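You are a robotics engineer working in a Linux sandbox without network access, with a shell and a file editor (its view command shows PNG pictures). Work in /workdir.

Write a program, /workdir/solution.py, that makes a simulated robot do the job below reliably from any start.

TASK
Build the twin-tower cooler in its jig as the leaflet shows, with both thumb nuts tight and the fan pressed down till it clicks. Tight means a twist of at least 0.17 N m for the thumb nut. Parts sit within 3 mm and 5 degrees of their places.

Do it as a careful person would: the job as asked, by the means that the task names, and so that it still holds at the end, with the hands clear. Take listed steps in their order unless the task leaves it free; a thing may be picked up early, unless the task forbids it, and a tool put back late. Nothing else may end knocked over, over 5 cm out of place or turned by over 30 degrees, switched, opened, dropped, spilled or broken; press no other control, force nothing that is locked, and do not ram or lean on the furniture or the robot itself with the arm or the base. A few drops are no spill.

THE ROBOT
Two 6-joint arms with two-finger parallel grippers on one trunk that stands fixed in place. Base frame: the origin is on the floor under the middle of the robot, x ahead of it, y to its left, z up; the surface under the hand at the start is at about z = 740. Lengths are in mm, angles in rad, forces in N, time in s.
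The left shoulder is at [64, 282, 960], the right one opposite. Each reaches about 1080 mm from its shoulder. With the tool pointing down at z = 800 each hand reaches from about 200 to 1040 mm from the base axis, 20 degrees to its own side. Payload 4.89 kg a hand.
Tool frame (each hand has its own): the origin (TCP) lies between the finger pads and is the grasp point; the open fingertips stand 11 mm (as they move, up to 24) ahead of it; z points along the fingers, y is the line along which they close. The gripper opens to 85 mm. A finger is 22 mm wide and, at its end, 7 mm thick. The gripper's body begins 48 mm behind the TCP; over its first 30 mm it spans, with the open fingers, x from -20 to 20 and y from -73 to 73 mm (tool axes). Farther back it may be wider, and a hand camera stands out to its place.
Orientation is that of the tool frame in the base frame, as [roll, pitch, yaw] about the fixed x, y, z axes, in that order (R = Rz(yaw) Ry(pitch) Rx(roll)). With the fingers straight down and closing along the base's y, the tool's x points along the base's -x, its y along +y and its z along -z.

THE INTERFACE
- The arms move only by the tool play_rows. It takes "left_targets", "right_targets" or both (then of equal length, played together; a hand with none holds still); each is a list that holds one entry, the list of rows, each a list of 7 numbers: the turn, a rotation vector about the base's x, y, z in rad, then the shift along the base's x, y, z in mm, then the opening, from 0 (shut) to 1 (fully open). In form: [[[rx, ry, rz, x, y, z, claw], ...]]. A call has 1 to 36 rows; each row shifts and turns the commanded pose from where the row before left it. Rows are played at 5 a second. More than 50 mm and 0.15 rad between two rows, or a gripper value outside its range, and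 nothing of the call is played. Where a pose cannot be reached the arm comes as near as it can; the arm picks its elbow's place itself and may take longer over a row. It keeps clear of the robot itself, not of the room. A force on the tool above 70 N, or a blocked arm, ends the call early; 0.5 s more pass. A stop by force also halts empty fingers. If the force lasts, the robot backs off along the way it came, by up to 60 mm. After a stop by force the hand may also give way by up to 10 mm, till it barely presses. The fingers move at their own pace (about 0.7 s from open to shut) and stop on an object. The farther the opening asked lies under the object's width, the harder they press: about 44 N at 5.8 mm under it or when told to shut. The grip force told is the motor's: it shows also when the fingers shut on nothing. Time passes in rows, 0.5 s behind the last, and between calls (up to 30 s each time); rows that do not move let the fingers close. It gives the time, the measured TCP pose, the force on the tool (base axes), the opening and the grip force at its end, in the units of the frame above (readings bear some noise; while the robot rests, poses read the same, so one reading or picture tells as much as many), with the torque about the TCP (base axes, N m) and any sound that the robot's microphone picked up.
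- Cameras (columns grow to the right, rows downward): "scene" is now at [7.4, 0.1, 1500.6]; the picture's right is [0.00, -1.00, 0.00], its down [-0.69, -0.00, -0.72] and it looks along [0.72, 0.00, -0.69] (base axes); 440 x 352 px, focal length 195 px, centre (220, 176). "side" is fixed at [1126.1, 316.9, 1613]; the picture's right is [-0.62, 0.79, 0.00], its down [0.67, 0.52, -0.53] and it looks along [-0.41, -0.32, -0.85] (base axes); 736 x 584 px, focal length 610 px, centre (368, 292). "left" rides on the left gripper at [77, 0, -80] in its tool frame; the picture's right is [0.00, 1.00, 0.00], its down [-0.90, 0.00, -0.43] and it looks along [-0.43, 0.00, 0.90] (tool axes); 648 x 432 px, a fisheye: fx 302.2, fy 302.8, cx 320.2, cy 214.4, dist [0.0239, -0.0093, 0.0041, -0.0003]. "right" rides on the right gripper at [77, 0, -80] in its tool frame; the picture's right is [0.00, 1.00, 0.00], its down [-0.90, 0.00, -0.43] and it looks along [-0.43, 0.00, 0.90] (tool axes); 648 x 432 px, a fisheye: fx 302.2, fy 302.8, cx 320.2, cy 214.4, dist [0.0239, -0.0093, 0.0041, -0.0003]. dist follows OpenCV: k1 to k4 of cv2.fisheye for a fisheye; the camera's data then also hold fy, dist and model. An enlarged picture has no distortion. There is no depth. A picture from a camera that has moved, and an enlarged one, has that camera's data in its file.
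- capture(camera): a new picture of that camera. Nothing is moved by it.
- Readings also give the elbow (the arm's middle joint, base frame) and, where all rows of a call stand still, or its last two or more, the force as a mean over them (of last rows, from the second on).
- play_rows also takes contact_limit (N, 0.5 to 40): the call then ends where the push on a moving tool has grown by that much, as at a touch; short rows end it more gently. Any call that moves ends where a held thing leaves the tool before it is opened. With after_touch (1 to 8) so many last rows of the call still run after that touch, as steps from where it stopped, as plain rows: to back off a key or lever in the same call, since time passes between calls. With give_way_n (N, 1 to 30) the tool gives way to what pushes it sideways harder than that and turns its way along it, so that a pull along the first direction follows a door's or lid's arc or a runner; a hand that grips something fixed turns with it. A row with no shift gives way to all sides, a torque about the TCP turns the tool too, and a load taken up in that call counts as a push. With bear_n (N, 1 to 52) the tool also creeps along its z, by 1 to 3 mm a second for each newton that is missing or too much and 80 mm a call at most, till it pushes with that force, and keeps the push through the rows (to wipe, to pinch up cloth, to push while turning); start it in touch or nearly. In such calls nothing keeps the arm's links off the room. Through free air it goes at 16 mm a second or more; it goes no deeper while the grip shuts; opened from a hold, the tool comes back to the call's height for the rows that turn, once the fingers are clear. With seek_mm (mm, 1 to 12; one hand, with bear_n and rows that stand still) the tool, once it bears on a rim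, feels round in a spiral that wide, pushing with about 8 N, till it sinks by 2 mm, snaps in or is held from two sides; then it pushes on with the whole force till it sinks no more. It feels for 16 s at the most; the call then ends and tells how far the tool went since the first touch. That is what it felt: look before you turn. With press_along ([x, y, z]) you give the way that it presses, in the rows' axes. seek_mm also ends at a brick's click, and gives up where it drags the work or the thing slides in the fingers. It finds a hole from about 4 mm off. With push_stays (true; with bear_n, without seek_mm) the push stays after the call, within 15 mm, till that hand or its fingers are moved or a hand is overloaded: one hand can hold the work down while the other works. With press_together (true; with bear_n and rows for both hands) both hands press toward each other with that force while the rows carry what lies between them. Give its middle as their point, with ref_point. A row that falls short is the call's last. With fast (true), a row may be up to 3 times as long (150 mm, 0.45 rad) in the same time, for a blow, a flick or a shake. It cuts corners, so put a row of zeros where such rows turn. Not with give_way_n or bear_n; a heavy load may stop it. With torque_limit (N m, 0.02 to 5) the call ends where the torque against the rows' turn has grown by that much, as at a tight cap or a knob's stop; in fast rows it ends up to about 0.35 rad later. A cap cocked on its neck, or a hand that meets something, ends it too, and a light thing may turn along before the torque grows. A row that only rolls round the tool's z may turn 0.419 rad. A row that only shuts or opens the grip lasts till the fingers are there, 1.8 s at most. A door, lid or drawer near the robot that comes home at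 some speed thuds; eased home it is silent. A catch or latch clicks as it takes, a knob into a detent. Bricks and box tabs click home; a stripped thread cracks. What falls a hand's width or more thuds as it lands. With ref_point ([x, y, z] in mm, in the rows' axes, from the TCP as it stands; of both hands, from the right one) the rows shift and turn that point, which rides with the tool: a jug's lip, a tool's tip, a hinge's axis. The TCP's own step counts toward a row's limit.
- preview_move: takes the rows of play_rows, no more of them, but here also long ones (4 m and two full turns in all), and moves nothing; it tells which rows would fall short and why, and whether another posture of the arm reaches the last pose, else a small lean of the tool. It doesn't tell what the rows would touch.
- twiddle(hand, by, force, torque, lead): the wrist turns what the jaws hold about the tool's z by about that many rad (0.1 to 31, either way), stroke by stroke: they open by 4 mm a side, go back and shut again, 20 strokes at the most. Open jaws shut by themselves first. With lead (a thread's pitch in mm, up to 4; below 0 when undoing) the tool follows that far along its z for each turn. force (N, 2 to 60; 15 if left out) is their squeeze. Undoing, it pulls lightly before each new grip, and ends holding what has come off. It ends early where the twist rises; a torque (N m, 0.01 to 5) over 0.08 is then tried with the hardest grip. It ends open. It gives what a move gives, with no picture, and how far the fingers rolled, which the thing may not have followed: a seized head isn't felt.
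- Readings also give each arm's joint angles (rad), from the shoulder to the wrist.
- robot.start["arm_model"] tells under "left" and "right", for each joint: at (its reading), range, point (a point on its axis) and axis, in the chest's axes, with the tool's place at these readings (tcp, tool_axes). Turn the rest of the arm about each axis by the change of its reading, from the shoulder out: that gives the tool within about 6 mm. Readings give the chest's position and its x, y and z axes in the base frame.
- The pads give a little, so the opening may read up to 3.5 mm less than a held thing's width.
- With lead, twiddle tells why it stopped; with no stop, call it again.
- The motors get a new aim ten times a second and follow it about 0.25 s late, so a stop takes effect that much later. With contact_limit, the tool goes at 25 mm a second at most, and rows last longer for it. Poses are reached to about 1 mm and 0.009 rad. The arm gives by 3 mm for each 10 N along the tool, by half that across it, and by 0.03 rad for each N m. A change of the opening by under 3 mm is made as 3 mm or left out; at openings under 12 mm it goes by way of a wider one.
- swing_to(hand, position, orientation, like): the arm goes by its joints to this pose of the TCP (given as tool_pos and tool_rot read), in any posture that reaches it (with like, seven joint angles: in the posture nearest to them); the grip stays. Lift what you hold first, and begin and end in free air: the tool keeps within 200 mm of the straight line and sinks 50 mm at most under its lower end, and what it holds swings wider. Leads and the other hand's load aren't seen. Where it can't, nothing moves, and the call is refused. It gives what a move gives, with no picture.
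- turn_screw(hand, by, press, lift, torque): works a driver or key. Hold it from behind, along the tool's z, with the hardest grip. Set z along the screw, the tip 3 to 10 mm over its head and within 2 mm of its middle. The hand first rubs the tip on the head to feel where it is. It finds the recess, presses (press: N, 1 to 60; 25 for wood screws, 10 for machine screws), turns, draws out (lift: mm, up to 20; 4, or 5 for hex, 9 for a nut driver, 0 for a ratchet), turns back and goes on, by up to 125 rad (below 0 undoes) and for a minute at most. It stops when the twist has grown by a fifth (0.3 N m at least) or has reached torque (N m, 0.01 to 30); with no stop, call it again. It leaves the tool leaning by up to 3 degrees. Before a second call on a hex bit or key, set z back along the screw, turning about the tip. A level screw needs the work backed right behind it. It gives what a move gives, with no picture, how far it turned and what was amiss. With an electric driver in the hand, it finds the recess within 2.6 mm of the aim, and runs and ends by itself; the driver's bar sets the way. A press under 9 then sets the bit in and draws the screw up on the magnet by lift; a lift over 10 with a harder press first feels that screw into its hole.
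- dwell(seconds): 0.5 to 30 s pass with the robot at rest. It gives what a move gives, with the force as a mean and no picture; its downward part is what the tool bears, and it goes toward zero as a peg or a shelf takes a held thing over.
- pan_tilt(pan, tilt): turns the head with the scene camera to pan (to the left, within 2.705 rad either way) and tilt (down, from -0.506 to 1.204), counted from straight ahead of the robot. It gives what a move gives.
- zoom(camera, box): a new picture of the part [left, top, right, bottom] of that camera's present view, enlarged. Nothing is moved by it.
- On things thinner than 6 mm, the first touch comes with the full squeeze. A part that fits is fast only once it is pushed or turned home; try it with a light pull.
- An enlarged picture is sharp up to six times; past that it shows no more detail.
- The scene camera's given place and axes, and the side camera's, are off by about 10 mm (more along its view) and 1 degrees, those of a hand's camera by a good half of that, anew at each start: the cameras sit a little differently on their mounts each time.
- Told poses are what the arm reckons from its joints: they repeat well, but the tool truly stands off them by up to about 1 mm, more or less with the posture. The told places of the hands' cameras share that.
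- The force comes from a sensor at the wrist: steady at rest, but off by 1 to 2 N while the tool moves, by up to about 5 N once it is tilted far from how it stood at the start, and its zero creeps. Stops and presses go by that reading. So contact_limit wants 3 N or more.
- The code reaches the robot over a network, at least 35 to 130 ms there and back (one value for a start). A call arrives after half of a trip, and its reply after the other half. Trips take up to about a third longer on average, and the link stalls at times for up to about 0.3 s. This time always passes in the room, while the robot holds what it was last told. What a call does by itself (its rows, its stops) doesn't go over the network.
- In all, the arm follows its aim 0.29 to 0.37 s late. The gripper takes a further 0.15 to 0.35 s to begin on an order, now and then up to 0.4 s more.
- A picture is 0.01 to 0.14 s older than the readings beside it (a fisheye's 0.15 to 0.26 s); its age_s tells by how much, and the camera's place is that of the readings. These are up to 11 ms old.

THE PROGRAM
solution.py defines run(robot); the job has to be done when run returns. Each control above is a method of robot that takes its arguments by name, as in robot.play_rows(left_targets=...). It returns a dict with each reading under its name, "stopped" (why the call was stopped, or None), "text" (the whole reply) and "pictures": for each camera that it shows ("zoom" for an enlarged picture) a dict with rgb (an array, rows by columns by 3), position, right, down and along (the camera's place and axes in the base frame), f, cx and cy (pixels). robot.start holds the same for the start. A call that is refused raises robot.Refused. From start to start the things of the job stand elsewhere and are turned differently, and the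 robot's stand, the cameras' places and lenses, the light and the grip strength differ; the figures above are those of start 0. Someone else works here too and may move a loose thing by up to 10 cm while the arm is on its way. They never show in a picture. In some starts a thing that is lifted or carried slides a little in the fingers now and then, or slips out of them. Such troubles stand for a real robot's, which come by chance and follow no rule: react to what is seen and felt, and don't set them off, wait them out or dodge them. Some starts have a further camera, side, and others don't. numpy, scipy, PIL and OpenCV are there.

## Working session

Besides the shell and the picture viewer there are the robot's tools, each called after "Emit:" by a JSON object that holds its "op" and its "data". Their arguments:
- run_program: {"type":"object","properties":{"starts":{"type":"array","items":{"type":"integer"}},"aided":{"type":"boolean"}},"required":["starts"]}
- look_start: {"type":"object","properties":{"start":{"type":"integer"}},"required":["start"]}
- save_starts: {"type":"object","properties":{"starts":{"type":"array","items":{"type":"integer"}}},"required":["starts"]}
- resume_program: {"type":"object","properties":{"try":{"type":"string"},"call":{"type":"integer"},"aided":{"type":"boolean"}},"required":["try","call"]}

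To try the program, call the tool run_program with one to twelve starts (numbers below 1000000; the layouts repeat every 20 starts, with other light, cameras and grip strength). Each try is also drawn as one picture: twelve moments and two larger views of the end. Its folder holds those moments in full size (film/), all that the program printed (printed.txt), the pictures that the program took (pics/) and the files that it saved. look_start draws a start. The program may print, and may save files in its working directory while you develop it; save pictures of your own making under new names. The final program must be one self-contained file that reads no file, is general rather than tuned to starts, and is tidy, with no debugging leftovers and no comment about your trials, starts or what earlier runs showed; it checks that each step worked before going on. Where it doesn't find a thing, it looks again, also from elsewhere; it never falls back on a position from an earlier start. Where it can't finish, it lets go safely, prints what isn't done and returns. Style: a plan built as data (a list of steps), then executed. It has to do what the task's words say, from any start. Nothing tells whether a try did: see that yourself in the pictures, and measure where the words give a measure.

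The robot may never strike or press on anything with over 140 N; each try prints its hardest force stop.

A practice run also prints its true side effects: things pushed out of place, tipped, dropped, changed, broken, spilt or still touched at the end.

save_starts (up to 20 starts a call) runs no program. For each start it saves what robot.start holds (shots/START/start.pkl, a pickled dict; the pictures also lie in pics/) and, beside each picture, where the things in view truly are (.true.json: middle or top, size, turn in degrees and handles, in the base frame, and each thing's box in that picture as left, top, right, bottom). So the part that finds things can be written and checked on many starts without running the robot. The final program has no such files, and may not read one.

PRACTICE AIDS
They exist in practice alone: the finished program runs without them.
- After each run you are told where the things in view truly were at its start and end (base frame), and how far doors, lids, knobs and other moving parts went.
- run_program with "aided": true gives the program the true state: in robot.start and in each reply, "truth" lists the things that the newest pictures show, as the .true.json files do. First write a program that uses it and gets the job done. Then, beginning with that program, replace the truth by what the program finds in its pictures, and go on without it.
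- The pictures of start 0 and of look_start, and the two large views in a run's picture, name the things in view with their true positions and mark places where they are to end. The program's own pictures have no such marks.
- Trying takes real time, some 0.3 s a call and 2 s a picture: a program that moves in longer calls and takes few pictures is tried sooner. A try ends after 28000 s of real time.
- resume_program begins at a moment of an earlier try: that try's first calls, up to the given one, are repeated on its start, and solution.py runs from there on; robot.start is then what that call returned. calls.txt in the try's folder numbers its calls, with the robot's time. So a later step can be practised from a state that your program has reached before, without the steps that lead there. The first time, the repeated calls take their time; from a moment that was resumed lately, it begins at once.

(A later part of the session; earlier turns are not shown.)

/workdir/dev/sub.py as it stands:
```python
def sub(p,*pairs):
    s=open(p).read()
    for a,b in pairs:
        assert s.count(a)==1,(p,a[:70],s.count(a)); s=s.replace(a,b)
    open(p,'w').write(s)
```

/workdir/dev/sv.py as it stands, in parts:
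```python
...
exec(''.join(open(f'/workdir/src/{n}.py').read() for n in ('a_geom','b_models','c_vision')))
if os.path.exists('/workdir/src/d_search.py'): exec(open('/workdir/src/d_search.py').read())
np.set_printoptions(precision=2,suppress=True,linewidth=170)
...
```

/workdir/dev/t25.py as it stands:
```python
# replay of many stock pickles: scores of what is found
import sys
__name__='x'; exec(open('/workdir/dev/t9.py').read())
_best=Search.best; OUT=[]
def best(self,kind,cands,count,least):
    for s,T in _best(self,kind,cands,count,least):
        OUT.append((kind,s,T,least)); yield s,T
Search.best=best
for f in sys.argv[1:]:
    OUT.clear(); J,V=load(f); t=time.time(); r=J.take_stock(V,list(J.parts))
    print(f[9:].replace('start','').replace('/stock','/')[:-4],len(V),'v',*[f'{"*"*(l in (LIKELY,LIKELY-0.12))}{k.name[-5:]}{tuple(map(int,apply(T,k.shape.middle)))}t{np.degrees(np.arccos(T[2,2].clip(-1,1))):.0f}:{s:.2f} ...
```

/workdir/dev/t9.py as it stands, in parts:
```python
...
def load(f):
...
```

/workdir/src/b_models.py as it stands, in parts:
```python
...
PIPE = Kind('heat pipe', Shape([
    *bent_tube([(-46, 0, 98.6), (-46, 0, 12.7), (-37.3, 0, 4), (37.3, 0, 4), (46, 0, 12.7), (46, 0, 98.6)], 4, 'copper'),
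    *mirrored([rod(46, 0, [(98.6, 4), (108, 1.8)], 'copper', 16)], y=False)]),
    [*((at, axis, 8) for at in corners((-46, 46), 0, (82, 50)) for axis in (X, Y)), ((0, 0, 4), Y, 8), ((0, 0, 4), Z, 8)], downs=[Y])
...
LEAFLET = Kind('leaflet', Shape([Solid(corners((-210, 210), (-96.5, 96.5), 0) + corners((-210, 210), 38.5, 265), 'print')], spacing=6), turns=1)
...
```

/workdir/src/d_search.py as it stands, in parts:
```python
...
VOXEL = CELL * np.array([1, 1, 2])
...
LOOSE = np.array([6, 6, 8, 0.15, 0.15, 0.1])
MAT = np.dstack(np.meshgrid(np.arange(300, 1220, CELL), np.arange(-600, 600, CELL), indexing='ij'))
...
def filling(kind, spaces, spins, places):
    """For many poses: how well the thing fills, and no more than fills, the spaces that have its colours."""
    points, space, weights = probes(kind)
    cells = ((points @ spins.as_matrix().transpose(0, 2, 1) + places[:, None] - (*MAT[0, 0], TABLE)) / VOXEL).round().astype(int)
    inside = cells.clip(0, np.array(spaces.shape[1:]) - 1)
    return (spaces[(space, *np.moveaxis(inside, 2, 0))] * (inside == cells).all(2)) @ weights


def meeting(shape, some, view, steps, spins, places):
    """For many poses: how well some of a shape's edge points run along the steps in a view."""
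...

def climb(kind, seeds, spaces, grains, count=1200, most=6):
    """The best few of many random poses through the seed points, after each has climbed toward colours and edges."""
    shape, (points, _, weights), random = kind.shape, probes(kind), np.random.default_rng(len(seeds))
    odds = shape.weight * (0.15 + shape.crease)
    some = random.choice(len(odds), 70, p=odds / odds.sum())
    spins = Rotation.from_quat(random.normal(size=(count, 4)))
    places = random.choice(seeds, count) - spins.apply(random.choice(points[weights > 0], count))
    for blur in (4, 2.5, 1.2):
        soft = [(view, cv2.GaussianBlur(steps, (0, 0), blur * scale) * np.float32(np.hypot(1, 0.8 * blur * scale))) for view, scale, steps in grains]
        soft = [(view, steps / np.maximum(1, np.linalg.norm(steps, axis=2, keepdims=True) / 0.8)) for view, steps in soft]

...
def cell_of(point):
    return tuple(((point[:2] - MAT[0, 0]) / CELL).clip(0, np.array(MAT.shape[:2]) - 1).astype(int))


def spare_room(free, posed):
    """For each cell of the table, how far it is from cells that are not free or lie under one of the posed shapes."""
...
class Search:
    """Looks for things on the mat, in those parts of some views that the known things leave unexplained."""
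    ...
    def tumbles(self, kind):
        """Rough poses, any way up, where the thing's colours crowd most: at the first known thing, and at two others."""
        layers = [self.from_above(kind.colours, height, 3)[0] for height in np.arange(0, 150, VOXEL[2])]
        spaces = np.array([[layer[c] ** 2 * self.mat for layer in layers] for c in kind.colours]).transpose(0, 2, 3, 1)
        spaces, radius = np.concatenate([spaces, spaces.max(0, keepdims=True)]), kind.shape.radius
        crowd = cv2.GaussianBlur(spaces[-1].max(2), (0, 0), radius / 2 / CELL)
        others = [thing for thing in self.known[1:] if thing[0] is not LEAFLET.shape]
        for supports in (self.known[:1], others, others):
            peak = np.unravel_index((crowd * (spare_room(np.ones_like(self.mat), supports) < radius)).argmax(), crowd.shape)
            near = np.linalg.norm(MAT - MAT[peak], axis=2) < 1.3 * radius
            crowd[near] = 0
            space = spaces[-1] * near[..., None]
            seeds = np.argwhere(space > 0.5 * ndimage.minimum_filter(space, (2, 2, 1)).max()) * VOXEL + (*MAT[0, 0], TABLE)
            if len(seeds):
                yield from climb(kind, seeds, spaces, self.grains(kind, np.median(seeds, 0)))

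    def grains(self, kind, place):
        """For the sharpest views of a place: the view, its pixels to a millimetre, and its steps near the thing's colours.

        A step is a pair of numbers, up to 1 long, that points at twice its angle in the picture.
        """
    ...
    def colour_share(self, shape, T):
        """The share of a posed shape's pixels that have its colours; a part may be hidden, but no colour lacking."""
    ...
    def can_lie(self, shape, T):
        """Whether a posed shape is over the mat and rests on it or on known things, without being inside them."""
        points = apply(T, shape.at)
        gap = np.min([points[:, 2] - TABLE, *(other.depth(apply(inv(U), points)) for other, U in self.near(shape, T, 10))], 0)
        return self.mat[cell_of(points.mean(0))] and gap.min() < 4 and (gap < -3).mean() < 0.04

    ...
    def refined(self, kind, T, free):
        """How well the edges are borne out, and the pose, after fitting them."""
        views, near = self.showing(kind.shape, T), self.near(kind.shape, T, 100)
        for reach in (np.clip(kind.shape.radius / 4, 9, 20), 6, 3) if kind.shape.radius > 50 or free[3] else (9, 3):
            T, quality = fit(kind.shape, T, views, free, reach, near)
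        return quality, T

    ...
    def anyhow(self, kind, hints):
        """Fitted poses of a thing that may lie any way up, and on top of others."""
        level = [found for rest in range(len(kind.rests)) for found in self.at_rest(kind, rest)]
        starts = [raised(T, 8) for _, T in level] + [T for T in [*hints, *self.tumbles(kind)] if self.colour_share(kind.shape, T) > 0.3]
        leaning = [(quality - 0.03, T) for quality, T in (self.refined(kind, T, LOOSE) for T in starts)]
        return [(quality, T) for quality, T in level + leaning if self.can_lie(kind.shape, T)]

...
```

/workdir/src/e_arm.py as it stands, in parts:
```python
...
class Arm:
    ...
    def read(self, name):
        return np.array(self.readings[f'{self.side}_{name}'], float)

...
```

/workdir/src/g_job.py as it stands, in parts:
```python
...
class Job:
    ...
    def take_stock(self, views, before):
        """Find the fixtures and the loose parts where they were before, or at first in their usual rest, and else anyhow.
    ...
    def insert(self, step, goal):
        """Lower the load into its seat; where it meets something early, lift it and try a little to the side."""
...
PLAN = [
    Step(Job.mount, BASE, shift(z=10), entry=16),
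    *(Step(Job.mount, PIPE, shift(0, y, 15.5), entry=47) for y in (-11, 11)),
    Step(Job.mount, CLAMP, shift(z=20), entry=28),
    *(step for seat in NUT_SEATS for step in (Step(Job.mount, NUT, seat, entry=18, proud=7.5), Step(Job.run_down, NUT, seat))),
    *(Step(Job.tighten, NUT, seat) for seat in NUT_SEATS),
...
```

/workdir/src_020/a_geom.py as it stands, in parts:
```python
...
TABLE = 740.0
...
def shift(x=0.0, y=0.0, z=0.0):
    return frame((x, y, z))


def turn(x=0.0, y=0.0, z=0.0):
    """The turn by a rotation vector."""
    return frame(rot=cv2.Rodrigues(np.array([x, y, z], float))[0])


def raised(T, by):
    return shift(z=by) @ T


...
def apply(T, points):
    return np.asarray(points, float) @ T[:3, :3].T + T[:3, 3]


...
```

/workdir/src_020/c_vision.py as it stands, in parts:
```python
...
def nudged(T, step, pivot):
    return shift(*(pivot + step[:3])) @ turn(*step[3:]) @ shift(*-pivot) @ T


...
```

```bash
cd /workdir && cat dev/sub.py && cat > /tmp/e1.py <<'EOF'
import sys; sys.path.insert(0,'/workdir/dev')
from sub import sub
sub('/workdir/src/d_search.py',
('''        """Rough poses, any way up, where the thing's colours crowd most: at the first known thing, and at two others."""''',
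'''        """Rough poses, any way up and close to known things: by colour alone, and with edges where the colours crowd most."""'''),
('''        others = [thing for thing in self.known[1:] if thing[0] is not LEAFLET.shape]
        for supports in (self.known[:1], others, others):
            peak = np.unravel_index((crowd * (spare_room(np.ones_like(self.mat), supports) < radius)).argmax(), crowd.shape)
            near = np.linalg.norm(MAT - MAT[peak], axis=2) < 1.3 * radius
            crowd[near] = 0
            space = spaces[-1] * near[..., None]
            seeds = np.argwhere(space > 0.5 * ndimage.minimum_filter(space, (2, 2, 1)).max()) * VOXEL + (*MAT[0, 0], TABLE)
            if len(seeds):
                yield from climb(kind, seeds, spaces, self.grains(kind, np.median(seeds, 0)))
''',
'''        others = [thing for thing in self.known[1:] if thing[0] is not LEAFLET.shape]
        jig, rest = (spare_room(np.ones_like(self.mat), supports) / radius for supports in (self.known[:1], others))

        def seeds(cells):
            space = spaces[-1] * cells[..., None]
            return np.argwhere(space >= 0.5 * ndimage.minimum_filter(space, (2, 2, 1)).max() + 1e-3) * VOXEL + (*MAT[0, 0], TABLE)

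        yield from climb(kind, seeds(np.minimum(jig, rest) < 1.5), spaces, [], 3000, 10)
        for away in (jig, rest, rest):
            peak = MAT[np.unravel_index((crowd * (away < 1)).argmax(), crowd.shape)]
            near = np.linalg.norm(MAT - peak, axis=2) < 1.3 * radius
            crowd[near] = 0
            yield from climb(kind, seeds(near), spaces, self.grains(kind, np.r_[peak, TABLE + 30]), 1200, 6)
'''),
('''def climb(kind, seeds, spaces, grains, count=1200, most=6):
    """The best few of many random poses through the seed points, after each has climbed toward colours and edges."""
''','''def climb(kind, seeds, spaces, grains, count, most):
    """The best few of many random poses through the seed points, after each has climbed toward colours and edges."""
    if not len(seeds):
        return []
'''))
EOF
python /tmp/e1.py && cat dev/t9.py && ./mk.sh dev/dbg.py dev/dbg2.py && (python dev/t25.py runs/020_start211/stock016.pkl runs/020_start211/stock017.pkl runs/019_start216/stock011.pkl > /tmp/o1 2>&1 & python dev/t25.py runs/019_start205/stock011.pkl runs/019_start205/stock009.pkl runs/020_start209/stock059.pkl > /tmp/o2 2>&1; wait; cat /tmp/o1 /tmp/o2)
```

```text
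def sub(p,*pairs):
    s=open(p).read()
    for a,b in pairs:
        assert s.count(a)==1,(p,a[:70],s.count(a)); s=s.replace(a,b)
    open(p,'w').write(s)
# replay of a stock pickle: t9.py FILE [view numbers]
exec(open('/workdir/dev/sv.py').read())
exec(''.join(open(f'/workdir/src/{n}.py').read() for n in ('e_arm','f_plan','g_job')))
class Rb: start=pickle.load(open('/workdir/shots/0/start.pkl','rb'))
def desc(T): s=stance(T); return f'{s[3:].round().astype(int)} tilt{np.degrees(np.arccos(-T[2,2])):.0f} yaw{np.degrees(s[2]):.0f}'
KINDS={k.name:k for k in (JIG,BASE,PIPE,CLAMP,NUT,PACK,COVER,FAN,HOLDER,REST,LEAFLET)}
def load(f):
    D=pickle.load(open(f,'rb'))
    for d in D['views']:
        if d['pic']['rgb'].ndim<3: d['pic']['rgb']=cv2.imdecode(d['pic']['rgb'],1)
    V=[View(d['pic'],d['mount'],d['pose'],jaws(d.get('width',85))) for d in D['views']]
    J=Job(Rb); J.jig=D['jig']; J.built=[PLAN[i] for i in D['built']]
    J.assembly=joined([(JIG.shape,np.eye(4)),*((s.kind.shape,s.seat) for s in J.built)])
    J.parts=[Thing(KINDS[n],T) for n,T in D.get('before',[])]
    return J,V
def stock(J): return ' '.join(f'{t.kind.name[-5:]}{apply(t.pose,t.kind.shape.middle).round().astype(int)}t{np.degrees(np.arccos(t.pose[2,2].clip(-1,1))):.0f}'.replace('  ',' ').replace('[ ','[') for t in J.fixtures+J.parts)
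def draw(J,v):
    im=None
    for t in J.fixtures+J.parts: im=overlay(t.kind.shape,t.pose,v,im=im)
    return im
if __name__=='__main__':
    J,V=load(sys.argv[1]); t=time.time(); miss=J.take_stock(V,list(J.parts)); print(stock(J),miss,round(time.time()-t))
    if sys.argv[2:]: save([draw(J,V[int(i)]) for i in sys.argv[2:]],2,w=800)
211/016 22 v aflet(965,18,874)t0:0.57 * pipe(985,-396,743)t90:0.27 UNSURE 29s
211/017 25 v aflet(965,18,874)t0:0.57 * pipe(993,510,744)t90:0.24 UNSURE 32s
216/011 8 v  pack(777,-170,755)t0:0.56 * pipe(896,240,809)t19:0.64  18s
205/011 22 v  pipe(773,354,801)t1:0.21 * pipe(749,189,770)t123:0.61  37s
205/009 8 v  pipe(773,354,801)t0:0.17 * pipe(759,187,778)t55:0.42 UNSURE 19s
209/059 22 v fan(549,25,758)t90:0.56  pack(1172,179,776)t50:0.43 * pack(737,26,786)t92:0.25 UNSURE 38s
```

```bash
cd /workdir && cat dev/t21.py dev/t26.py dev/t19.py; grep -n "stock016" -A3 runs/020_start211/printed.txt | cut -c1-400 | head
```

```text
# candidates of one kind with their scores: t21.py STOCKPKL kind
import sys
__name__='x'; exec(open('/workdir/dev/t9.py').read())
_best=Search.best
def best(self,kind,cands,count,least):
    pool=list(cands)
    if sys.argv[2] in kind.name:
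        R=sorted(((q*np.sqrt(self.colour_share(kind.shape,T)),q,T) for q,T in pool),key=first,reverse=True)
        print(' ',kind.name,least,len(pool),*[f'{apply(T,kind.shape.middle).round().astype(int)} t{np.degrees(np.arccos(T[2,2].clip(-1,1))):.0f} q{q:.2f} s{s:.2f};' for s,q,T in R[:4]])
    return _best(self,kind,pool,count,least)
Search.best=best
for f in [sys.argv[1]]+sys.argv[3:]:
    J,V=load(f); t=time.time(); r=J.take_stock(V,list(J.parts)); print(f[-22:],len(V),'views',[d.round() for d in r[0]],'MISSING'*(not r[1]),round(time.time()-t))
# experiment: joint colour+edge particle search. t26.py STOCKPKL kind
import sys
__name__='x'; exec(open('/workdir/dev/t9.py').read())
def D(kind,T): return f'{apply(T,kind.shape.middle).round().astype(int)} t{np.degrees(np.arccos(T[2,2].clip(-1,1))):.0f}'.replace('  ',' ')
def grain(view, weight, blur):
    step = (cv2.Sobel(view.features, -1, 1, 0) + 1j * cv2.Sobel(view.features, -1, 0, 1)) / 4
    square = (step * step).sum(2)
    field = weight * square / (np.abs(square) + 0.15 ** 2)
    field = cv2.GaussianBlur(np.dstack([field.real, field.imag]), (0, 0), blur)*np.float32(np.hypot(1,blur*0.8))
    return field/np.maximum(1,np.linalg.norm(field,axis=2,keepdims=True)/0.8)
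def hunt(self,kind,supports,W=1.0,count=1000,seed=0,NV=5,IT=40):
    layers = [self.from_above(kind.colours, height, 3)[0] for height in np.arange(0, 150, 2 * CELL)]
    around = self.mat * (spare_room(np.ones_like(self.mat), supports) < 1.5 * kind.shape.radius)
    spaces = np.array([[layer[c] ** 2 * around for layer in layers] for c in kind.colours]).transpose(0, 2, 3, 1)
    spaces = np.pad(np.float32([*spaces, spaces.max(0)]), ((0, 0), (1, 1), (1, 1), (1, 1)))
    origin, cell = np.r_[MAT[0, 0], TABLE] - CELL * np.array([1, 1, 2]), CELL * np.array([1, 1, 2])
    points, space, weights = probes(kind)
    seeds = np.argwhere(spaces[-1] > 0.5 * ndimage.minimum_filter(spaces[-1], (2, 2, 1)).max())
    def vol(spins, places):
        cells = ((points @ spins.as_matrix().transpose(0, 2, 1) + places[:, None] - origin) / cell).round().astype(int)
        return spaces[(space, *np.moveaxis(cells.clip(0, np.array(spaces.shape[1:]) - 1), 2, 0))] @ weights
    random=np.random.default_rng(seed)
    spins = Rotation.from_quat(random.normal(size=(count, 4)))
    places = origin + cell * random.choice(seeds, count) - spins.apply(random.choice(points[weights > 0], count))
    mid=origin+cell*np.median(seeds,0); shape=kind.shape
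    idx=[i for i,v in enumerate(self.views) if v.clear(mid+np.array(corners((-25,25),(-25,25),0))).all()]
    idx=sorted(idx,key=lambda i:np.linalg.norm(self.views[i].pose[:3,3]-mid)/self.views[i].picture['f'])[:NV]
    pick=random.choice(len(shape.at),70,p=(p:=shape.weight*(0.15+shape.crease))/p.sum())
    at,al,n1,n2,cr=shape.at[pick],shape.along[pick],shape.n1[pick],shape.n2[pick],shape.crease[pick]
    for blur,strides in ((4,np.geomspace(12,5,IT)),(2.5,np.geomspace(7,2.5,IT)),(1.2,np.geomspace(4,0.8,IT))):
        F=[grain(self.views[i],cv2.dilate(np.max([self.like[i][c] for c in kind.colours],0),np.ones((5,5))),blur*self.views[i].picture['f']/np.linalg.norm(self.views[i].pose[:3,3]-mid)) for i in idx]
        def score(spins,places):
            R=spins.as_matrix().transpose(0,2,1); P=at@R+places[:,None]; Q=P+al@R; tot=0
            for i,f in zip(idx,F):
                v=self.views[i]; eye=spins.inv().apply(v.pose[:3,3]-places)
                f1,f2=eye@n1.T>(at*n1).sum(1),eye@n2.T>(at*n2).sum(1); shown=np.where(cr,f1|f2,f1^f2)
                uv=v.project(P); d=(v.project(Q)-uv)@[1,1j]; d=d*d/(np.abs(d)**2+1e-3)
                tot=tot-(((sample(f,uv)@[1,-1j])*d).real*shown).sum(1)/(shown.sum(1)+3)
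            return vol(spins,places)+W*tot/len(idx)
        scores=score(spins,places)
        for stride in strides:
            n=len(places)
            spun = Rotation.from_rotvec(random.normal(size=(n, 3)) * stride / kind.shape.radius) * spins
            pivots = random.choice(points, n)
            moved = places + spins.apply(pivots) - spun.apply(pivots) + random.normal(size=(n, 3)) * stride / 3
            new = score(spun, moved); better = new > scores
            spins = Rotation.from_quat(np.where(better[:, None], spun.as_quat(), spins.as_quat()))
            places, scores = np.where(better[:, None], moved, places), np.maximum(scores, new)
        keep=np.argsort(-scores)[:len(scores)*2//3]; spins,places,scores=spins[keep],places[keep],scores[keep]
    found=[]
    for i in range(len(scores)):
        T = frame(places[i], spins[i].as_matrix())
        if len(found) < 8 and not any(kind.same(T, U, 10, 0.3) for U,_ in found): found.append((T,scores[i]))
    return found
J,V=load(sys.argv[1]); kind=[k for n,k in KINDS.items() if sys.argv[2] in n and k.pinches][0]
S=Search(V,[(J.assembly,J.jig)])
for W in eval(sys.argv[3]):
    t=time.time(); G=hunt(S,kind,S.known[:1],W); print(len(V),'views W',W,f'{time.time()-t:.0f}s',end=' ')
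    for T,s in G[:5]:
        q,U=S.refined(kind,T,LOOSE); print(D(kind,T),f'{s:.2f}>',D(kind,U),f'q{q:.2f} s{q*S.colour_share(kind.shape,U)**.5:.2f};',end=' ')
    print()
# crops round a point in all views: t19.py STOCKPKL x y z [half mm]
import sys
__name__='x'; exec(open('/workdir/dev/t9.py').read())
J,V=load(sys.argv[1]); p=np.array(sys.argv[2:5],float); r=float(sys.argv[5]) if sys.argv[5:] else 70; ims=[]; labs=[]
for v in V:
    c=v.project(p)
    if not v.contains(c): continue
    h=int(np.linalg.norm(v.project(p+r*v.pose[:3,0])-c)); c=c.astype(int)
    for im,L in ((np.ascontiguousarray(v.picture['rgb']),ims),(labels(likeness(v)),labs)):
        L.append(cv2.resize(cv2.copyMakeBorder(im,h*2,h*2,h*2,h*2,0)[c[1]+h:c[1]+3*h,c[0]+h:c[0]+3*h],(200,200)))
n=min(8,len(ims)); save(ims[-n:]+labs[-n:],n,w=200)
```

```bash
cd /workdir && python dev/t21.py runs/020_start211/stock016.pkl pipe; python dev/t19.py runs/020_start211/stock016.pkl 668 43 819 100; sed -n 1,200p runs/020_start211/printed.txt | cut -c1-260 | grep -n "" | sed -n 1,60p
```

```text
  pipe holder 0.38 1 [754 287 760] t0 q0.71 s0.67;
  heat pipe 0.5 0
  heat pipe 0.44 17 [ 985 -397  743] t90 q0.33 s0.27; [993 510 744] t90 q0.28 s0.24; [993 510 744] t90 q0.26 s0.22; [ 924 -389  793] t71 q0.33 s0.22;
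_start211/stock016.pkl 22 views [] MISSING 28
1:Setback: test drop
2:Setback: the heat pipe slipped out of the fingers
3:Setback: no heat pipe is to be seen
4:Setback: no heat pipe is to be seen
5:Setback: test drop
6:The cooler is built.
```

View /workdir/m.png

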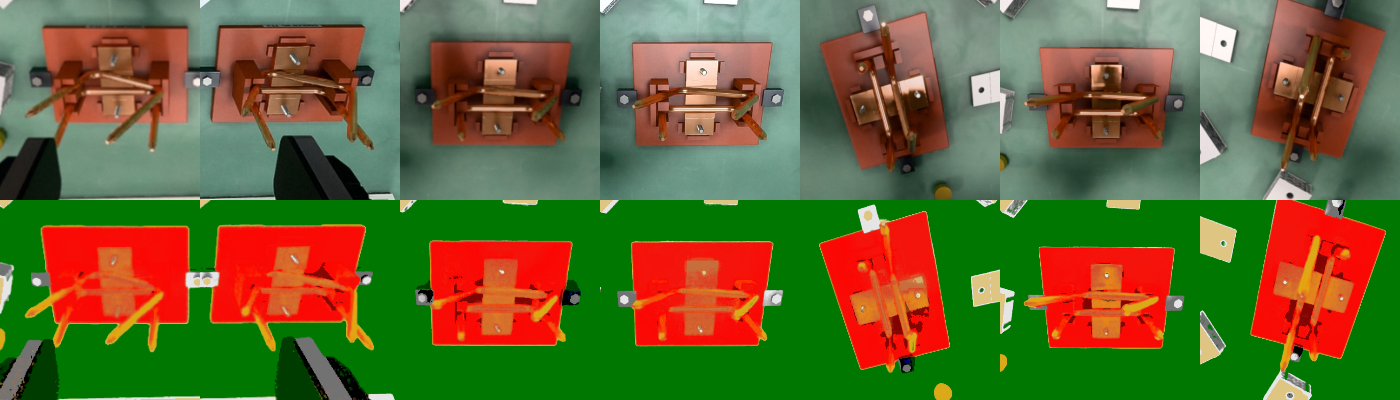

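```bash
cd /workdir && cat > dev/t28.py <<'EOF'
# t28.py STOCKPKL kind : prints tumbles candidates & their refined scores
import sys
__name__='x'; exec(open('/workdir/dev/t9.py').read())
def D(kind,T): return f'{apply(T,kind.shape.middle).round().astype(int)} t{np.degrees(np.arccos(T[2,2].clip(-1,1))):.0f}'.replace('  ',' ')
_t=Search.tumbles
def tumbles(self,kind):
    for T in _t(self,kind):
        if sys.argv[2] in kind.name:
            cs=self.colour_share(kind.shape,T)
            if cs>0.15:
                q,U=self.refined(kind,T,LOOSE); print('  ',D(kind,T),f'cs{cs:.2f} >',D(kind,U),f'q{q:.2f} cs{self.colour_share(kind.shape,U):.2f}',self.can_lie(kind.shape,U))
            else: print('  ',D(kind,T),f'cs{cs:.2f}')
        yield T
Search.tumbles=tumbles
J,V=load(sys.argv[1]); J.take_stock(V,list(J.parts))
EOF
python dev/t28.py runs/020_start211/stock016.pkl pipe
```

```text
   [ 907 -390 809] t60 cs0.51 > [ 924 -389 793] t71 q0.36 cs0.44 True
   [ 889 -384 775] t160 cs0.29 > [ 890 -378 790] t178 q0.23 cs0.31 True
   [ 894 -324 778] t162 cs0.19 > [ 909 -322 752] t162 q0.16 cs0.15 False
   [ 924 -381 825] t68 cs0.48 > [ 944 -371 819] t66 q0.24 cs0.48 False
   [ 912 -412 794] t127 cs0.42 > [ 938 -421 763] t132 q0.26 cs0.50 False
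   [ 953 -367 827] t112 cs0.55 > [ 967 -387 805] t121 q0.27 cs0.64 True
   [ 880 -340 791] t26 cs0.19 > [ 881 -340 797] t24 q0.18 cs0.18 False
   [ 876 -371 774] t153 cs0.21 > [ 883 -391 757] t142 q0.18 cs0.18 False
   [ 896 -393 800] t128 cs0.35 > [ 925 -401 778] t114 q0.25 cs0.47 False
   [ 880 -362 761] t148 cs0.19 > [ 878 -363 767] t155 q0.26 cs0.22 False
   [677 98 745] t123 cs0.05
   [690 12 746] t109 cs0.01
   [687 70 709] t153 cs0.03
   [681 67 742] t143 cs0.03
   [689 121 791] t169 cs0.08
   [662 47 777] t169 cs0.31 > [675 43 744] t157 q0.49 cs0.24 False
   [ 977 -392 780] t73 cs0.73 > [ 985 -390 767] t94 q0.32 cs0.57 True
   [ 971 -381 791] t53 cs0.71 > [ 978 -378 774] t83 q0.33 cs0.47 False
   [ 982 -398 757] t87 cs0.62 > [ 993 -405 740] t106 q0.37 cs0.44 False
   [ 976 -397 769] t98 cs0.66 > [ 985 -390 767] t94 q0.32 cs0.56 True
   [ 953 -388 789] t81 cs0.61 > [ 952 -398 742] t65 q0.30 cs0.27 False
   [ 968 -389 788] t80 cs0.58 > [ 968 -384 809] t63 q0.32 cs0.57 False
   [456 294 819] t37 cs0.07
   [470 261 812] t41 cs0.01
   [435 305 826] t9 cs0.06
   [429 334 807] t40 cs0.04
   [488 347 839] t32 cs0.07
   [415 330 812] t23 cs0.02
```

```bash
cd /workdir && cat > dev/t29.py <<'EOF'
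import sys
__name__='x'; exec(open('/workdir/dev/t9.py').read())
def D(kind,T): return f'{apply(T,kind.shape.middle).round().astype(int)} t{np.degrees(np.arccos(T[2,2].clip(-1,1))):.0f}'.replace('  ',' ')
_c=climb; G={}
def climb(kind,seeds,spaces,grains,count,most):
    r=_c(kind,seeds,spaces,grains,count,most)
    if grains and 'a' not in G: G['a']=(seeds,spaces,grains,r)
    return r
_t=Search.tumbles
def tumbles(self,kind):
    G['S']=self
    return _t(self,kind)
Search.tumbles=tumbles
J,V=load('runs/020_start211/stock016.pkl'); J.take_stock(V,list(J.parts))
S=G['S']; seeds,spaces,grains,r=G['a']; print(len(seeds),seeds.min(0),seeds.max(0),spaces.max(),len(grains))
step=[s for s in PLAN if s.kind is PIPE and s not in J.built][0]
out=[]
for ty in (-0.5,-0.25,0.25,0.5):
  for up in (10,25):
    T=J.jig@raised(step.seat,up)@shift(z=30)@turn(y=ty)@shift(z=-30)
    q,U=S.refined(PIPE,T,LOOSE); out.append((q*S.colour_share(PIPE.shape,U)**.5,U)); print(ty,up,f'cs{S.colour_share(PIPE.shape,T):.2f}',D(PIPE,U),f'q{q:.2f} cs{S.colour_share(PIPE.shape,U):.2f}')
U=max(out,key=first)[1]; shape=PIPE.shape
some=np.random.default_rng(0).choice(len(shape.at),70)
for T in [U]+r:
    sp,pl=Rotation.from_matrix(T[None,:3,:3]),T[None,:3,3]
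    res=[]
    for blur in (4,2.5,1.2):
        soft = [(view, cv2.GaussianBlur(steps, (0, 0), blur * scale) * np.float32(np.hypot(1, 0.8 * blur * scale))) for view, scale, steps in grains]
        soft = [(view, steps / np.maximum(1, np.linalg.norm(steps, axis=2, keepdims=True) / 0.8)) for view, steps in soft]
        res.append(float(sum(meeting(shape,some,*e,sp,pl) for e in soft)[0]/len(soft)))
    print(D(PIPE,T),filling(PIPE,spaces,sp,pl).round(2),np.round(res,2))
EOF
python dev/t29.py
```

```text
253 [617.5 -20.  745. ] [742.5 130.  885. ] 1.0 5
-0.5 10 cs0.47 [668 43 819] t27 q0.65 cs0.54
-0.5 25 cs0.43 [668 43 819] t27 q0.65 cs0.54
-0.25 10 cs0.42 [668 43 819] t27 q0.65 cs0.54
-0.25 25 cs0.38 [668 43 819] t27 q0.65 cs0.54
0.25 10 cs0.24 [676 58 809] t13 q0.36 cs0.02
0.25 25 cs0.27 [673 55 811] t11 q0.38 cs0.08
0.5 10 cs0.17 [671 54 805] t34 q0.36 cs0.13
0.5 25 cs0.20 [672 67 808] t20 q0.32 cs0.04
[668 43 819] t27 [0.09] [0.17 0.17 0.18]
[677 98 745] t123 [0.01] [-0.01 -0.    0.01]
[690 12 746] t109 [0.] [0.23 0.22 0.21]
[687 70 709] t153 [0.01] [-0.09 -0.07 -0.06]
[681 67 742] t143 [-0.] [-0.09 -0.07 -0.05]
[689 121 791] t169 [0.03] [0.09 0.07 0.06]
[662 47 777] t169 [0.04] [0.15 0.14 0.15]
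```

```bash
cd /workdir && cat > /tmp/e1.py <<'EOF'
import sys; sys.path.insert(0,'/workdir/dev')
from sub import sub
sub('/workdir/src/d_search.py',
('''        """Rough poses, any way up and close to known things: by colour alone, and with edges where the colours crowd most."""''',
'''        """Rough poses, any way up, where the thing's colours crowd most: at the first known thing, and at two others."""'''),
('''        jig, rest = (spare_room(np.ones_like(self.mat), supports) / radius for supports in (self.known[:1], others))

        def seeds(cells):
            space = spaces[-1] * cells[..., None]
            return np.argwhere(space >= 0.5 * ndimage.minimum_filter(space, (2, 2, 1)).max() + 1e-3) * VOXEL + (*MAT[0, 0], TABLE)

        yield from climb(kind, seeds(np.minimum(jig, rest) < 1.5), spaces, [], 3000, 10)
        for away in (jig, rest, rest):
            peak = MAT[np.unravel_index((crowd * (away < 1)).argmax(), crowd.shape)]
            near = np.linalg.norm(MAT - peak, axis=2) < 1.3 * radius
            crowd[near] = 0
            yield from climb(kind, seeds(near), spaces, self.grains(kind, np.r_[peak, TABLE + 30]), 1200, 6)
''','''        for supports in (self.known[:1], others, others):
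            peak = np.unravel_index((crowd * (spare_room(np.ones_like(self.mat), supports) < radius)).argmax(), crowd.shape)
            near = np.linalg.norm(MAT - MAT[peak], axis=2) < 1.3 * radius
            crowd[near] = 0
            space = spaces[-1] * near[..., None]
            seeds = np.argwhere(space > 0.5 * ndimage.minimum_filter(space, (2, 2, 1)).max()) * VOXEL + (*MAT[0, 0], TABLE)
            if len(seeds):
                yield from climb(kind, seeds, spaces, [] if kind is PIPE else self.grains(kind, np.median(seeds, 0)))
'''),
('''def climb(kind, seeds, spaces, grains, count, most):
    """The best few of many random poses through the seed points, after each has climbed toward colours and edges."""
    if not len(seeds):
        return []
''','''def climb(kind, seeds, spaces, grains, most=6):
    """The best few of many random poses through the seed points, after each has climbed toward colours and edges."""
'''),
('''    spins = Rotation.from_quat(random.normal(size=(count, 4)))
    places = random.choice(seeds, count)''','''    count = 1200 if grains else 4000
    spins = Rotation.from_quat(random.normal(size=(count, 4)))
    places = random.choice(seeds, count)'''),
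('''        starts = [raised(T, 8) for _, T in level] + [T for T in [*hints, *self.tumbles(kind)] if self.colour_share(kind.shape, T) > 0.3]
''','''        share = functools.partial(self.colour_share, kind.shape)
        tilts = [np.r_[0, 0, 0, 0.3 * axis] for axis in (X, -X, Y, -Y)]
        hints = sorted(hints, key=share)[-6:]
        tilted = [T @ nudged(np.eye(4), tilt, kind.shape.middle) for T in hints for tilt in tilts]
        starts = [T for T in [*hints, *sorted(tilted, key=share)[-6:], *self.tumbles(kind)] if share(T) > 0.3]
        starts += [raised(T, 8) for _, T in level]
'''))
EOF
python /tmp/e1.py && ./mk.sh dev/dbg.py dev/dbg2.py && (python dev/t25.py runs/020_start211/stock016.pkl runs/020_start211/stock017.pkl runs/019_start216/stock011.pkl > /tmp/o1 2>&1 & python dev/t25.py runs/019_start205/stock011.pkl runs/019_start205/stock009.pkl runs/019_start205/stock010.pkl > /tmp/o2 2>&1; wait; cat /tmp/o1 /tmp/o2)
```

```text
211/016 22 v aflet(965,18,874)t0:0.57 * pipe(668,43,819)t27:0.45 UNSURE 31s
211/017 25 v aflet(965,18,874)t0:0.57 * pipe(668,43,819)t27:0.45 UNSURE 33s
216/011 8 v  pack(777,-170,755)t0:0.56 * pipe(896,240,809)t19:0.64  23s
205/011 22 v  pipe(773,354,801)t1:0.21 * pipe(749,189,770)t123:0.61  34s
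205/009 8 v  pipe(773,354,801)t0:0.17 * pipe(748,189,770)t123:0.65  26s
205/010 11 v  pipe(773,354,801)t1:0.22 * pipe(749,189,770)t123:0.62  26s
```

```bash
cd /workdir && python dev/t28.py runs/020_start209/stock059.pkl pack; python dev/t21.py runs/020_start209/stock059.pkl pack; ls runs/020_*/stock*.pkl | wc -l; cat dev/t16.py
```

```text
   [653 35 746] t96 cs0.00
   [686 27 762] t81 cs0.00
   [683 46 745] t81 cs0.01
   [683  4 745] t81 cs0.00
   [685 23 760] t80 cs0.00
   [688 13 780] t80 cs0.01
   [485 69 734] t93 cs0.10
   [487 91 728] t93 cs0.03
   [483  3 757] t93 cs0.13
   [486 82 737] t92 cs0.06
   [549 26 770] t149 cs0.46 > [549 24 752] t141 q0.00 cs0.38 False
   [548 26 769] t129 cs0.47 > [547 24 752] t127 q0.00 cs0.42 False
   [483 -13 764] t87 cs0.12
   [484 -4 742] t87 cs0.14
   [483  9 771] t86 cs0.10
   [484 -6 753] t87 cs0.10
   [483 -5 759] t87 cs0.12
   [489 21 702] t93 cs0.09
  fin pack 0.5 4 [ 569 -273  755] t0 q0.64 s0.60; [ 621 -180  755] t0 q0.64 s0.58; [ 715 -212  755] t0 q0.63 s0.58; [1173  179  776] t50 q0.44 s0.43;
  fin pack 0.44 21 [734  44 792] t15 q0.25 s0.18; [735  40 790] t19 q0.25 s0.17; [735  44 786] t51 q0.24 s0.17; [733  40 791] t11 q0.24 s0.17;
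_start209/stock059.pkl 22 views [] MISSING 35
139
# planner dry run: t16.py normal STARTS | rests START
import sys
__name__='x'; exec(open('/workdir/dev/t9.py').read())
def fake(J):
    def pick(part,grip):
        J.load=Load(part,grip,None); T=part.pose@grip.pose
        print(f' | {grip.arm.side[0]} w{grip.width} {desc(T)} tip{apply(T,jaws(grip.width).points)[:,2].min()-TABLE:.1f}',end=''); return True
    def down(goal): J.load.part.pose=goal; print(f' -> STOP {desc(goal@J.load.grip.pose)} up{goal[2,2]:.1f}',end='')
    def ins(step,goal): J.load.part.pose=goal; print(f' -> {desc(goal@J.load.grip.pose)}',end='')
    J.pick,J.set_down,J.insert,J.inspect=pick,down,ins,lambda step,T:T
def start(s):
    J,V=load(sorted(glob.glob(f'/workdir/runs/*_start{s}/stock001.pkl'))[-1]); J.take_stock(V,[]); fake(J); return J
def do(J,st):
    t=time.time()
    try: J.mount(st)
    except Setback as e: print(' SETBACK',e,end=''); J.built.append(st)
    print(f' {time.time()-t:.1f}s')
if sys.argv[1]=='normal':
    for k in (BASE,PIPE,CLAMP,NUT,PACK,COVER,FAN): t=time.time(); print(k.name,len(grips(k)[0]),round(time.time()-t,1),end='; ')
    for s in sys.argv[2:]:
        J=start(s); print('start',s)
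        for st in PLAN:
            if st.action is Job.mount: print(st.kind.name[-5:],end=''); do(J,st)
else:
    import copy
    J=start(sys.argv[2]); rng=np.random.default_rng(int(sys.argv[2])); seen=set()
    for st in PLAN:
        if st.action is not Job.mount: continue
        last=[s for s in PLAN if s.kind is st.kind and s.action is Job.mount][-1] is st
        if last:
            p=[p for p in J.parts if p.kind is st.kind][0]; keep=(p.pose,list(J.parts),list(J.built),J.assembly); spots=J.stops(p,p.kind.rests,J.obstacles(p))
            for r in st.kind.rests[st.kind is not PIPE:] if st.kind.name[-4:] in sys.argv[3] else ():
                for k in range(2):
                    m=apply(spots[rng.integers(len(spots))],st.kind.shape.middle)
                    p.pose=shift(m[0],m[1],TABLE)@turn(z=rng.uniform(0,7))@shift(*-apply(r,st.kind.shape.middle)[:2])@r
                    print(st.kind.name[-5:],(-r[2,:3]).round(1),end=''); do(J,st)
                    p.pose,J.parts,J.built,J.assembly=keep[0],list(keep[1]),list(keep[2]),keep[3]
        so=sys.stdout; sys.stdout=open('/dev/null','w'); do(J,st); sys.stdout=so
```

```bash
cd /workdir && cat > dev/t30.py <<'EOF'
import sys
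__name__='x'; exec(open('/workdir/dev/t9.py').read())
_c=climb; G=[]
def climb(kind,seeds,spaces,grains):
    G.append((seeds,spaces)); return []
J,V=load(sys.argv[1]); J.take_stock(V,list(J.parts)); print(J.jig[:3,3])
for s,_ in G: print(len(s),s.min(0),s.max(0))
sp=G[0][1][-1]; c=cell_of(J.jig[:3,3]); sub=sp[c[0]-80:c[0]+80,c[1]-80:c[1]+80]
ims=[sub.max(2),*[sub[...,k] for k in (0,4,8,12,16)]]
cv2.imwrite('m.png',np.hstack([cv2.resize((i[::-1,::-1]*255).clip(0,255).astype(np.uint8),(260,260)) for i in ims]))
EOF
python dev/t30.py runs/020_start209/stock059.pkl; cp m.png m1.png; python dev/t19.py runs/020_start209/stock059.pkl 736 11 798 110
```

```text
[730.48  -0.95 740.  ]
579 [707.5  20.  745. ] [770.   37.5 825. ]
433 [507.5  -2.5 740. ] [597.5  57.5 885. ]
754 [487.5 -27.5 740. ] [557.5  52.5 885. ]
```

View /workdir/m1.png

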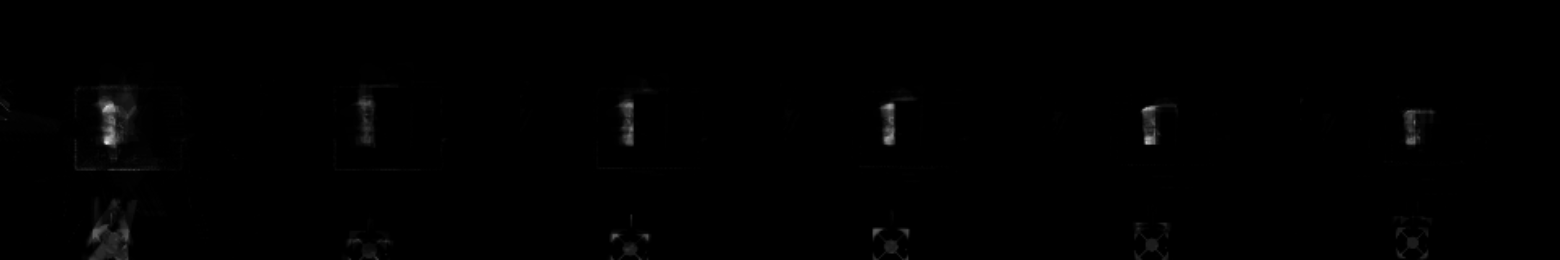

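View /workdir/m.png

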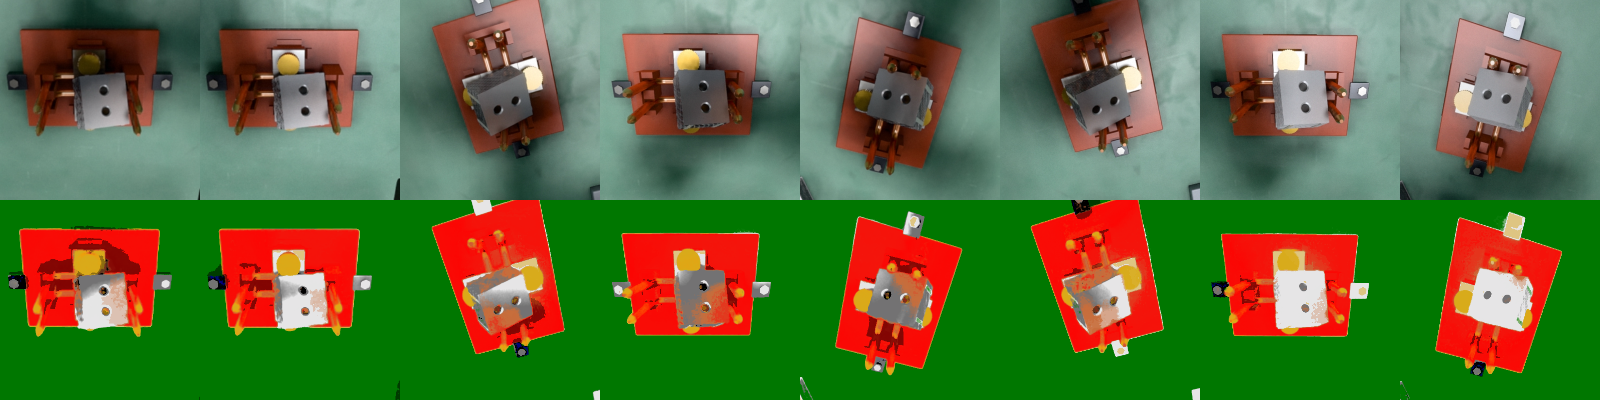

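```bash
cd /workdir && (python dev/t16.py normal 202 217 > /tmp/o1 2>&1 & python dev/t16.py rests 206 "pack" > /tmp/o2 2>&1; wait; cut -c1-230 /tmp/o1 /tmp/o2); cat dev/dropcfg.py dev/drop.py
```

```text
grooved base 1382 1.1; heat pipe 2180 1.4; clamp block 1752 0.8; thumb nut 2016 0.7; fin pack 1440 0.5; tower cover 864 0.2; fan 656 0.5; start 202
 base | l w72 [535  61 768] tilt0 yaw79 tip12.3 -> [680 150 778] tilt0 yaw90 0.7s
 pipe | l w8 [679 341 842] tilt0 yaw4 tip77.4 -> [691 104 850] tilt0 yaw0 0.5s
 pipe | l w8 [743 345 843] tilt1 yaw4 tip78.0 -> [669 104 850] tilt0 yaw0 0.5s
block | l w8 [531 205 775] tilt0 yaw-65 tip10.3 -> [680 150 795] tilt0 yaw-90 1.0s
b nut | l w23.6 [770 270 773] tilt0 yaw-6 tip9.1 -> [647 150 803] tilt0 yaw90 2.2s
b nut | l w23.6 [505  -1 773] tilt0 yaw0 tip9.0 -> [713 150 803] tilt0 yaw90 2.2s
 pack | l w50 [696   8 771] tilt0 yaw31 tip9.8 -> [680 196 825] tilt0 yaw0 1.2s
 pack | r w50 [ 752 -112  767] tilt0 yaw48 tip5.9 -> [680 104 821] tilt0 yaw0 1.1s
 pack | l w50 [ 577 -194  767] tilt0 yaw69 tip6.2 -> [680 196 851] tilt0 yaw0 1.2s
 pack | r w50 [ 655 -279  767] tilt0 yaw83 tip6.0 -> [680 104 851] tilt0 yaw0 1.4s
cover | l w50 [583 -32 766] tilt0 yaw-36 tip4.4 -> [680 196 879] tilt0 yaw0 1.6s
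cover | l w50 [ 496 -162  765] tilt0 yaw-88 tip4.2 -> [680 104 879] tilt0 yaw0 1.3s
fan | l w26.0 [632 383 785] tilt60 yaw17 tip23.3 -> [680 140 883] tilt30 yaw88 2.1s
start 217
 base | l w60.0 [631 -47 776] tilt11 yaw-71 tip12.4 -> STOP [521  58 770] tilt0 yaw0 up0.0 | l w72 [609 183 767] tilt0 yaw-87 tip11.7 -> [680  51 778] tilt0 yaw-90 1.0s
 pipe | l w8 [730 243 842] tilt1 yaw-6 tip77.6 -> [691   5 850] tilt0 yaw-0 0.4s
 pipe | l w8 [664 250 841] tilt1 yaw-6 tip75.9 -> [669   5 850] tilt0 yaw-0 0.6s
block | l w8 [518 -68 775] tilt0 yaw-66 tip9.9 -> [680  51 795] tilt0 yaw-90 1.1s
b nut | l w23.6 [790  67 773] tilt0 yaw4 tip8.6 -> [647  51 803] tilt0 yaw90 2.4s
b nut | r w23.6 [ 689 -216  773] tilt0 yaw-0 tip9.0 -> [713  51 803] tilt0 yaw90 2.1s
 pack | r w50 [765 -81 767] tilt0 yaw-45 tip6.3 -> [680  97 821] tilt0 yaw-0 1.0s
 pack | r w50 [ 651 -133  767] tilt0 yaw14 tip5.9 -> [680   5 821] tilt0 yaw-0 1.0s
 pack | r w50 [ 880 -233  767] tilt0 yaw17 tip6.2 -> [680  97 851] tilt0 yaw-0 1.1s
 pack | r w50 [ 790 -309  768] tilt0 yaw-57 tip6.4 -> [680   5 851] tilt0 yaw-0 1.1s
cover | l w50 [ 526 -209  765] tilt0 yaw-89 tip4.0 -> [680  97 879] tilt0 yaw-0 1.2s
cover | r w50 [ 638 -367  765] tilt0 yaw59 tip4.0 -> [680   5 879] tilt0 yaw-0 1.0s
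fan | l w60.0 [521  58 766] tilt0 yaw0 tip6.8 -> STOP [521  51 766] tilt0 yaw60 up0.0 | l w26.0 [550 102 769] tilt60 yaw54 tip7.8 -> [680  62 883] tilt30 yaw-88 1.9s
 pack [ 1. -0. -0.] | r w56 [ 646 -282  775] tilt45 yaw-23 tip13.0 -> STOP [ 697 -181  768] tilt45 yaw-57 up1.0 | r w50 [ 692 -172  767] tilt0 yaw30 tip6.0 -> [779 -47 851] tilt0 yaw-0 2.5s
 pack [ 1. -0. -0.] | r w56 [ 768 -313  775] tilt45 yaw38 tip13.0 -> [779 -57 852] tilt45 yaw-85 1.6s
 pack [-0.  1. -0.] | r w50 [ 692 -187  774] tilt60 yaw-83 tip14.3 -> [772 -47 854] tilt30 yaw-0 1.4s
 pack [-0.  1. -0.] | r w50 [ 803 -180  778] tilt45 yaw-45 tip15.6 -> STOP [ 698 -182  769] tilt45 yaw-57 up1.0 | r w50 [ 692 -172  767] tilt0 yaw-60 tip6.0 -> [779 -47 851] tilt0 yaw-0 2.2s
DROPSEED=0; DROPP={'*':0.3,'heat pipe':0.5,'fin pack':0.15,'grooved base':0.4,'clamp block':0.4,'fan':0.4}
DROP={}
_init=Job.__init__
def init(self,robot):
    _init(self,robot)
    rng=DROP['rng']=np.random.default_rng(int(abs(robot.start['left_tool_pos'][0])*10+abs(robot.start['right_tool_pos'][1])*7)+DROPSEED)
    DROP['todo']={i for i,s in enumerate(PLAN) if s.action.__name__=='mount' and rng.random()<DROPP.get(s.kind.name,DROPP['*'])}
    log('will drop',[(i,PLAN[i].kind.name) for i in sorted(DROP['todo'])])
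Job.__init__=init
_insert=Job.insert
def insert(self,step,goal):
    i=PLAN.index(step)
    if i in DROP['todo']: DROP['todo'].discard(i); DROP['now']=True
    return _insert(self,step,goal)
Job.insert=insert
_go=Arm.go
def go(self,*goals,step=40.0):
    if DROP.pop('now',False):
        rows=self.rows(goals,step); k=min(len(rows)-2,int(DROP['rng'].integers(1,8)))
        self.opening=min(85,self.width+12)
        rows=rows[:k]+[r[:6]+[self.opening/85] for r in rows[k:k+4]]
        self.play(rows); JOB[0].load=None
        log('!! DROPPED at row',k); raise Setback('test drop')
    return _go(self,*goals,step=step)
Arm.go=go
```

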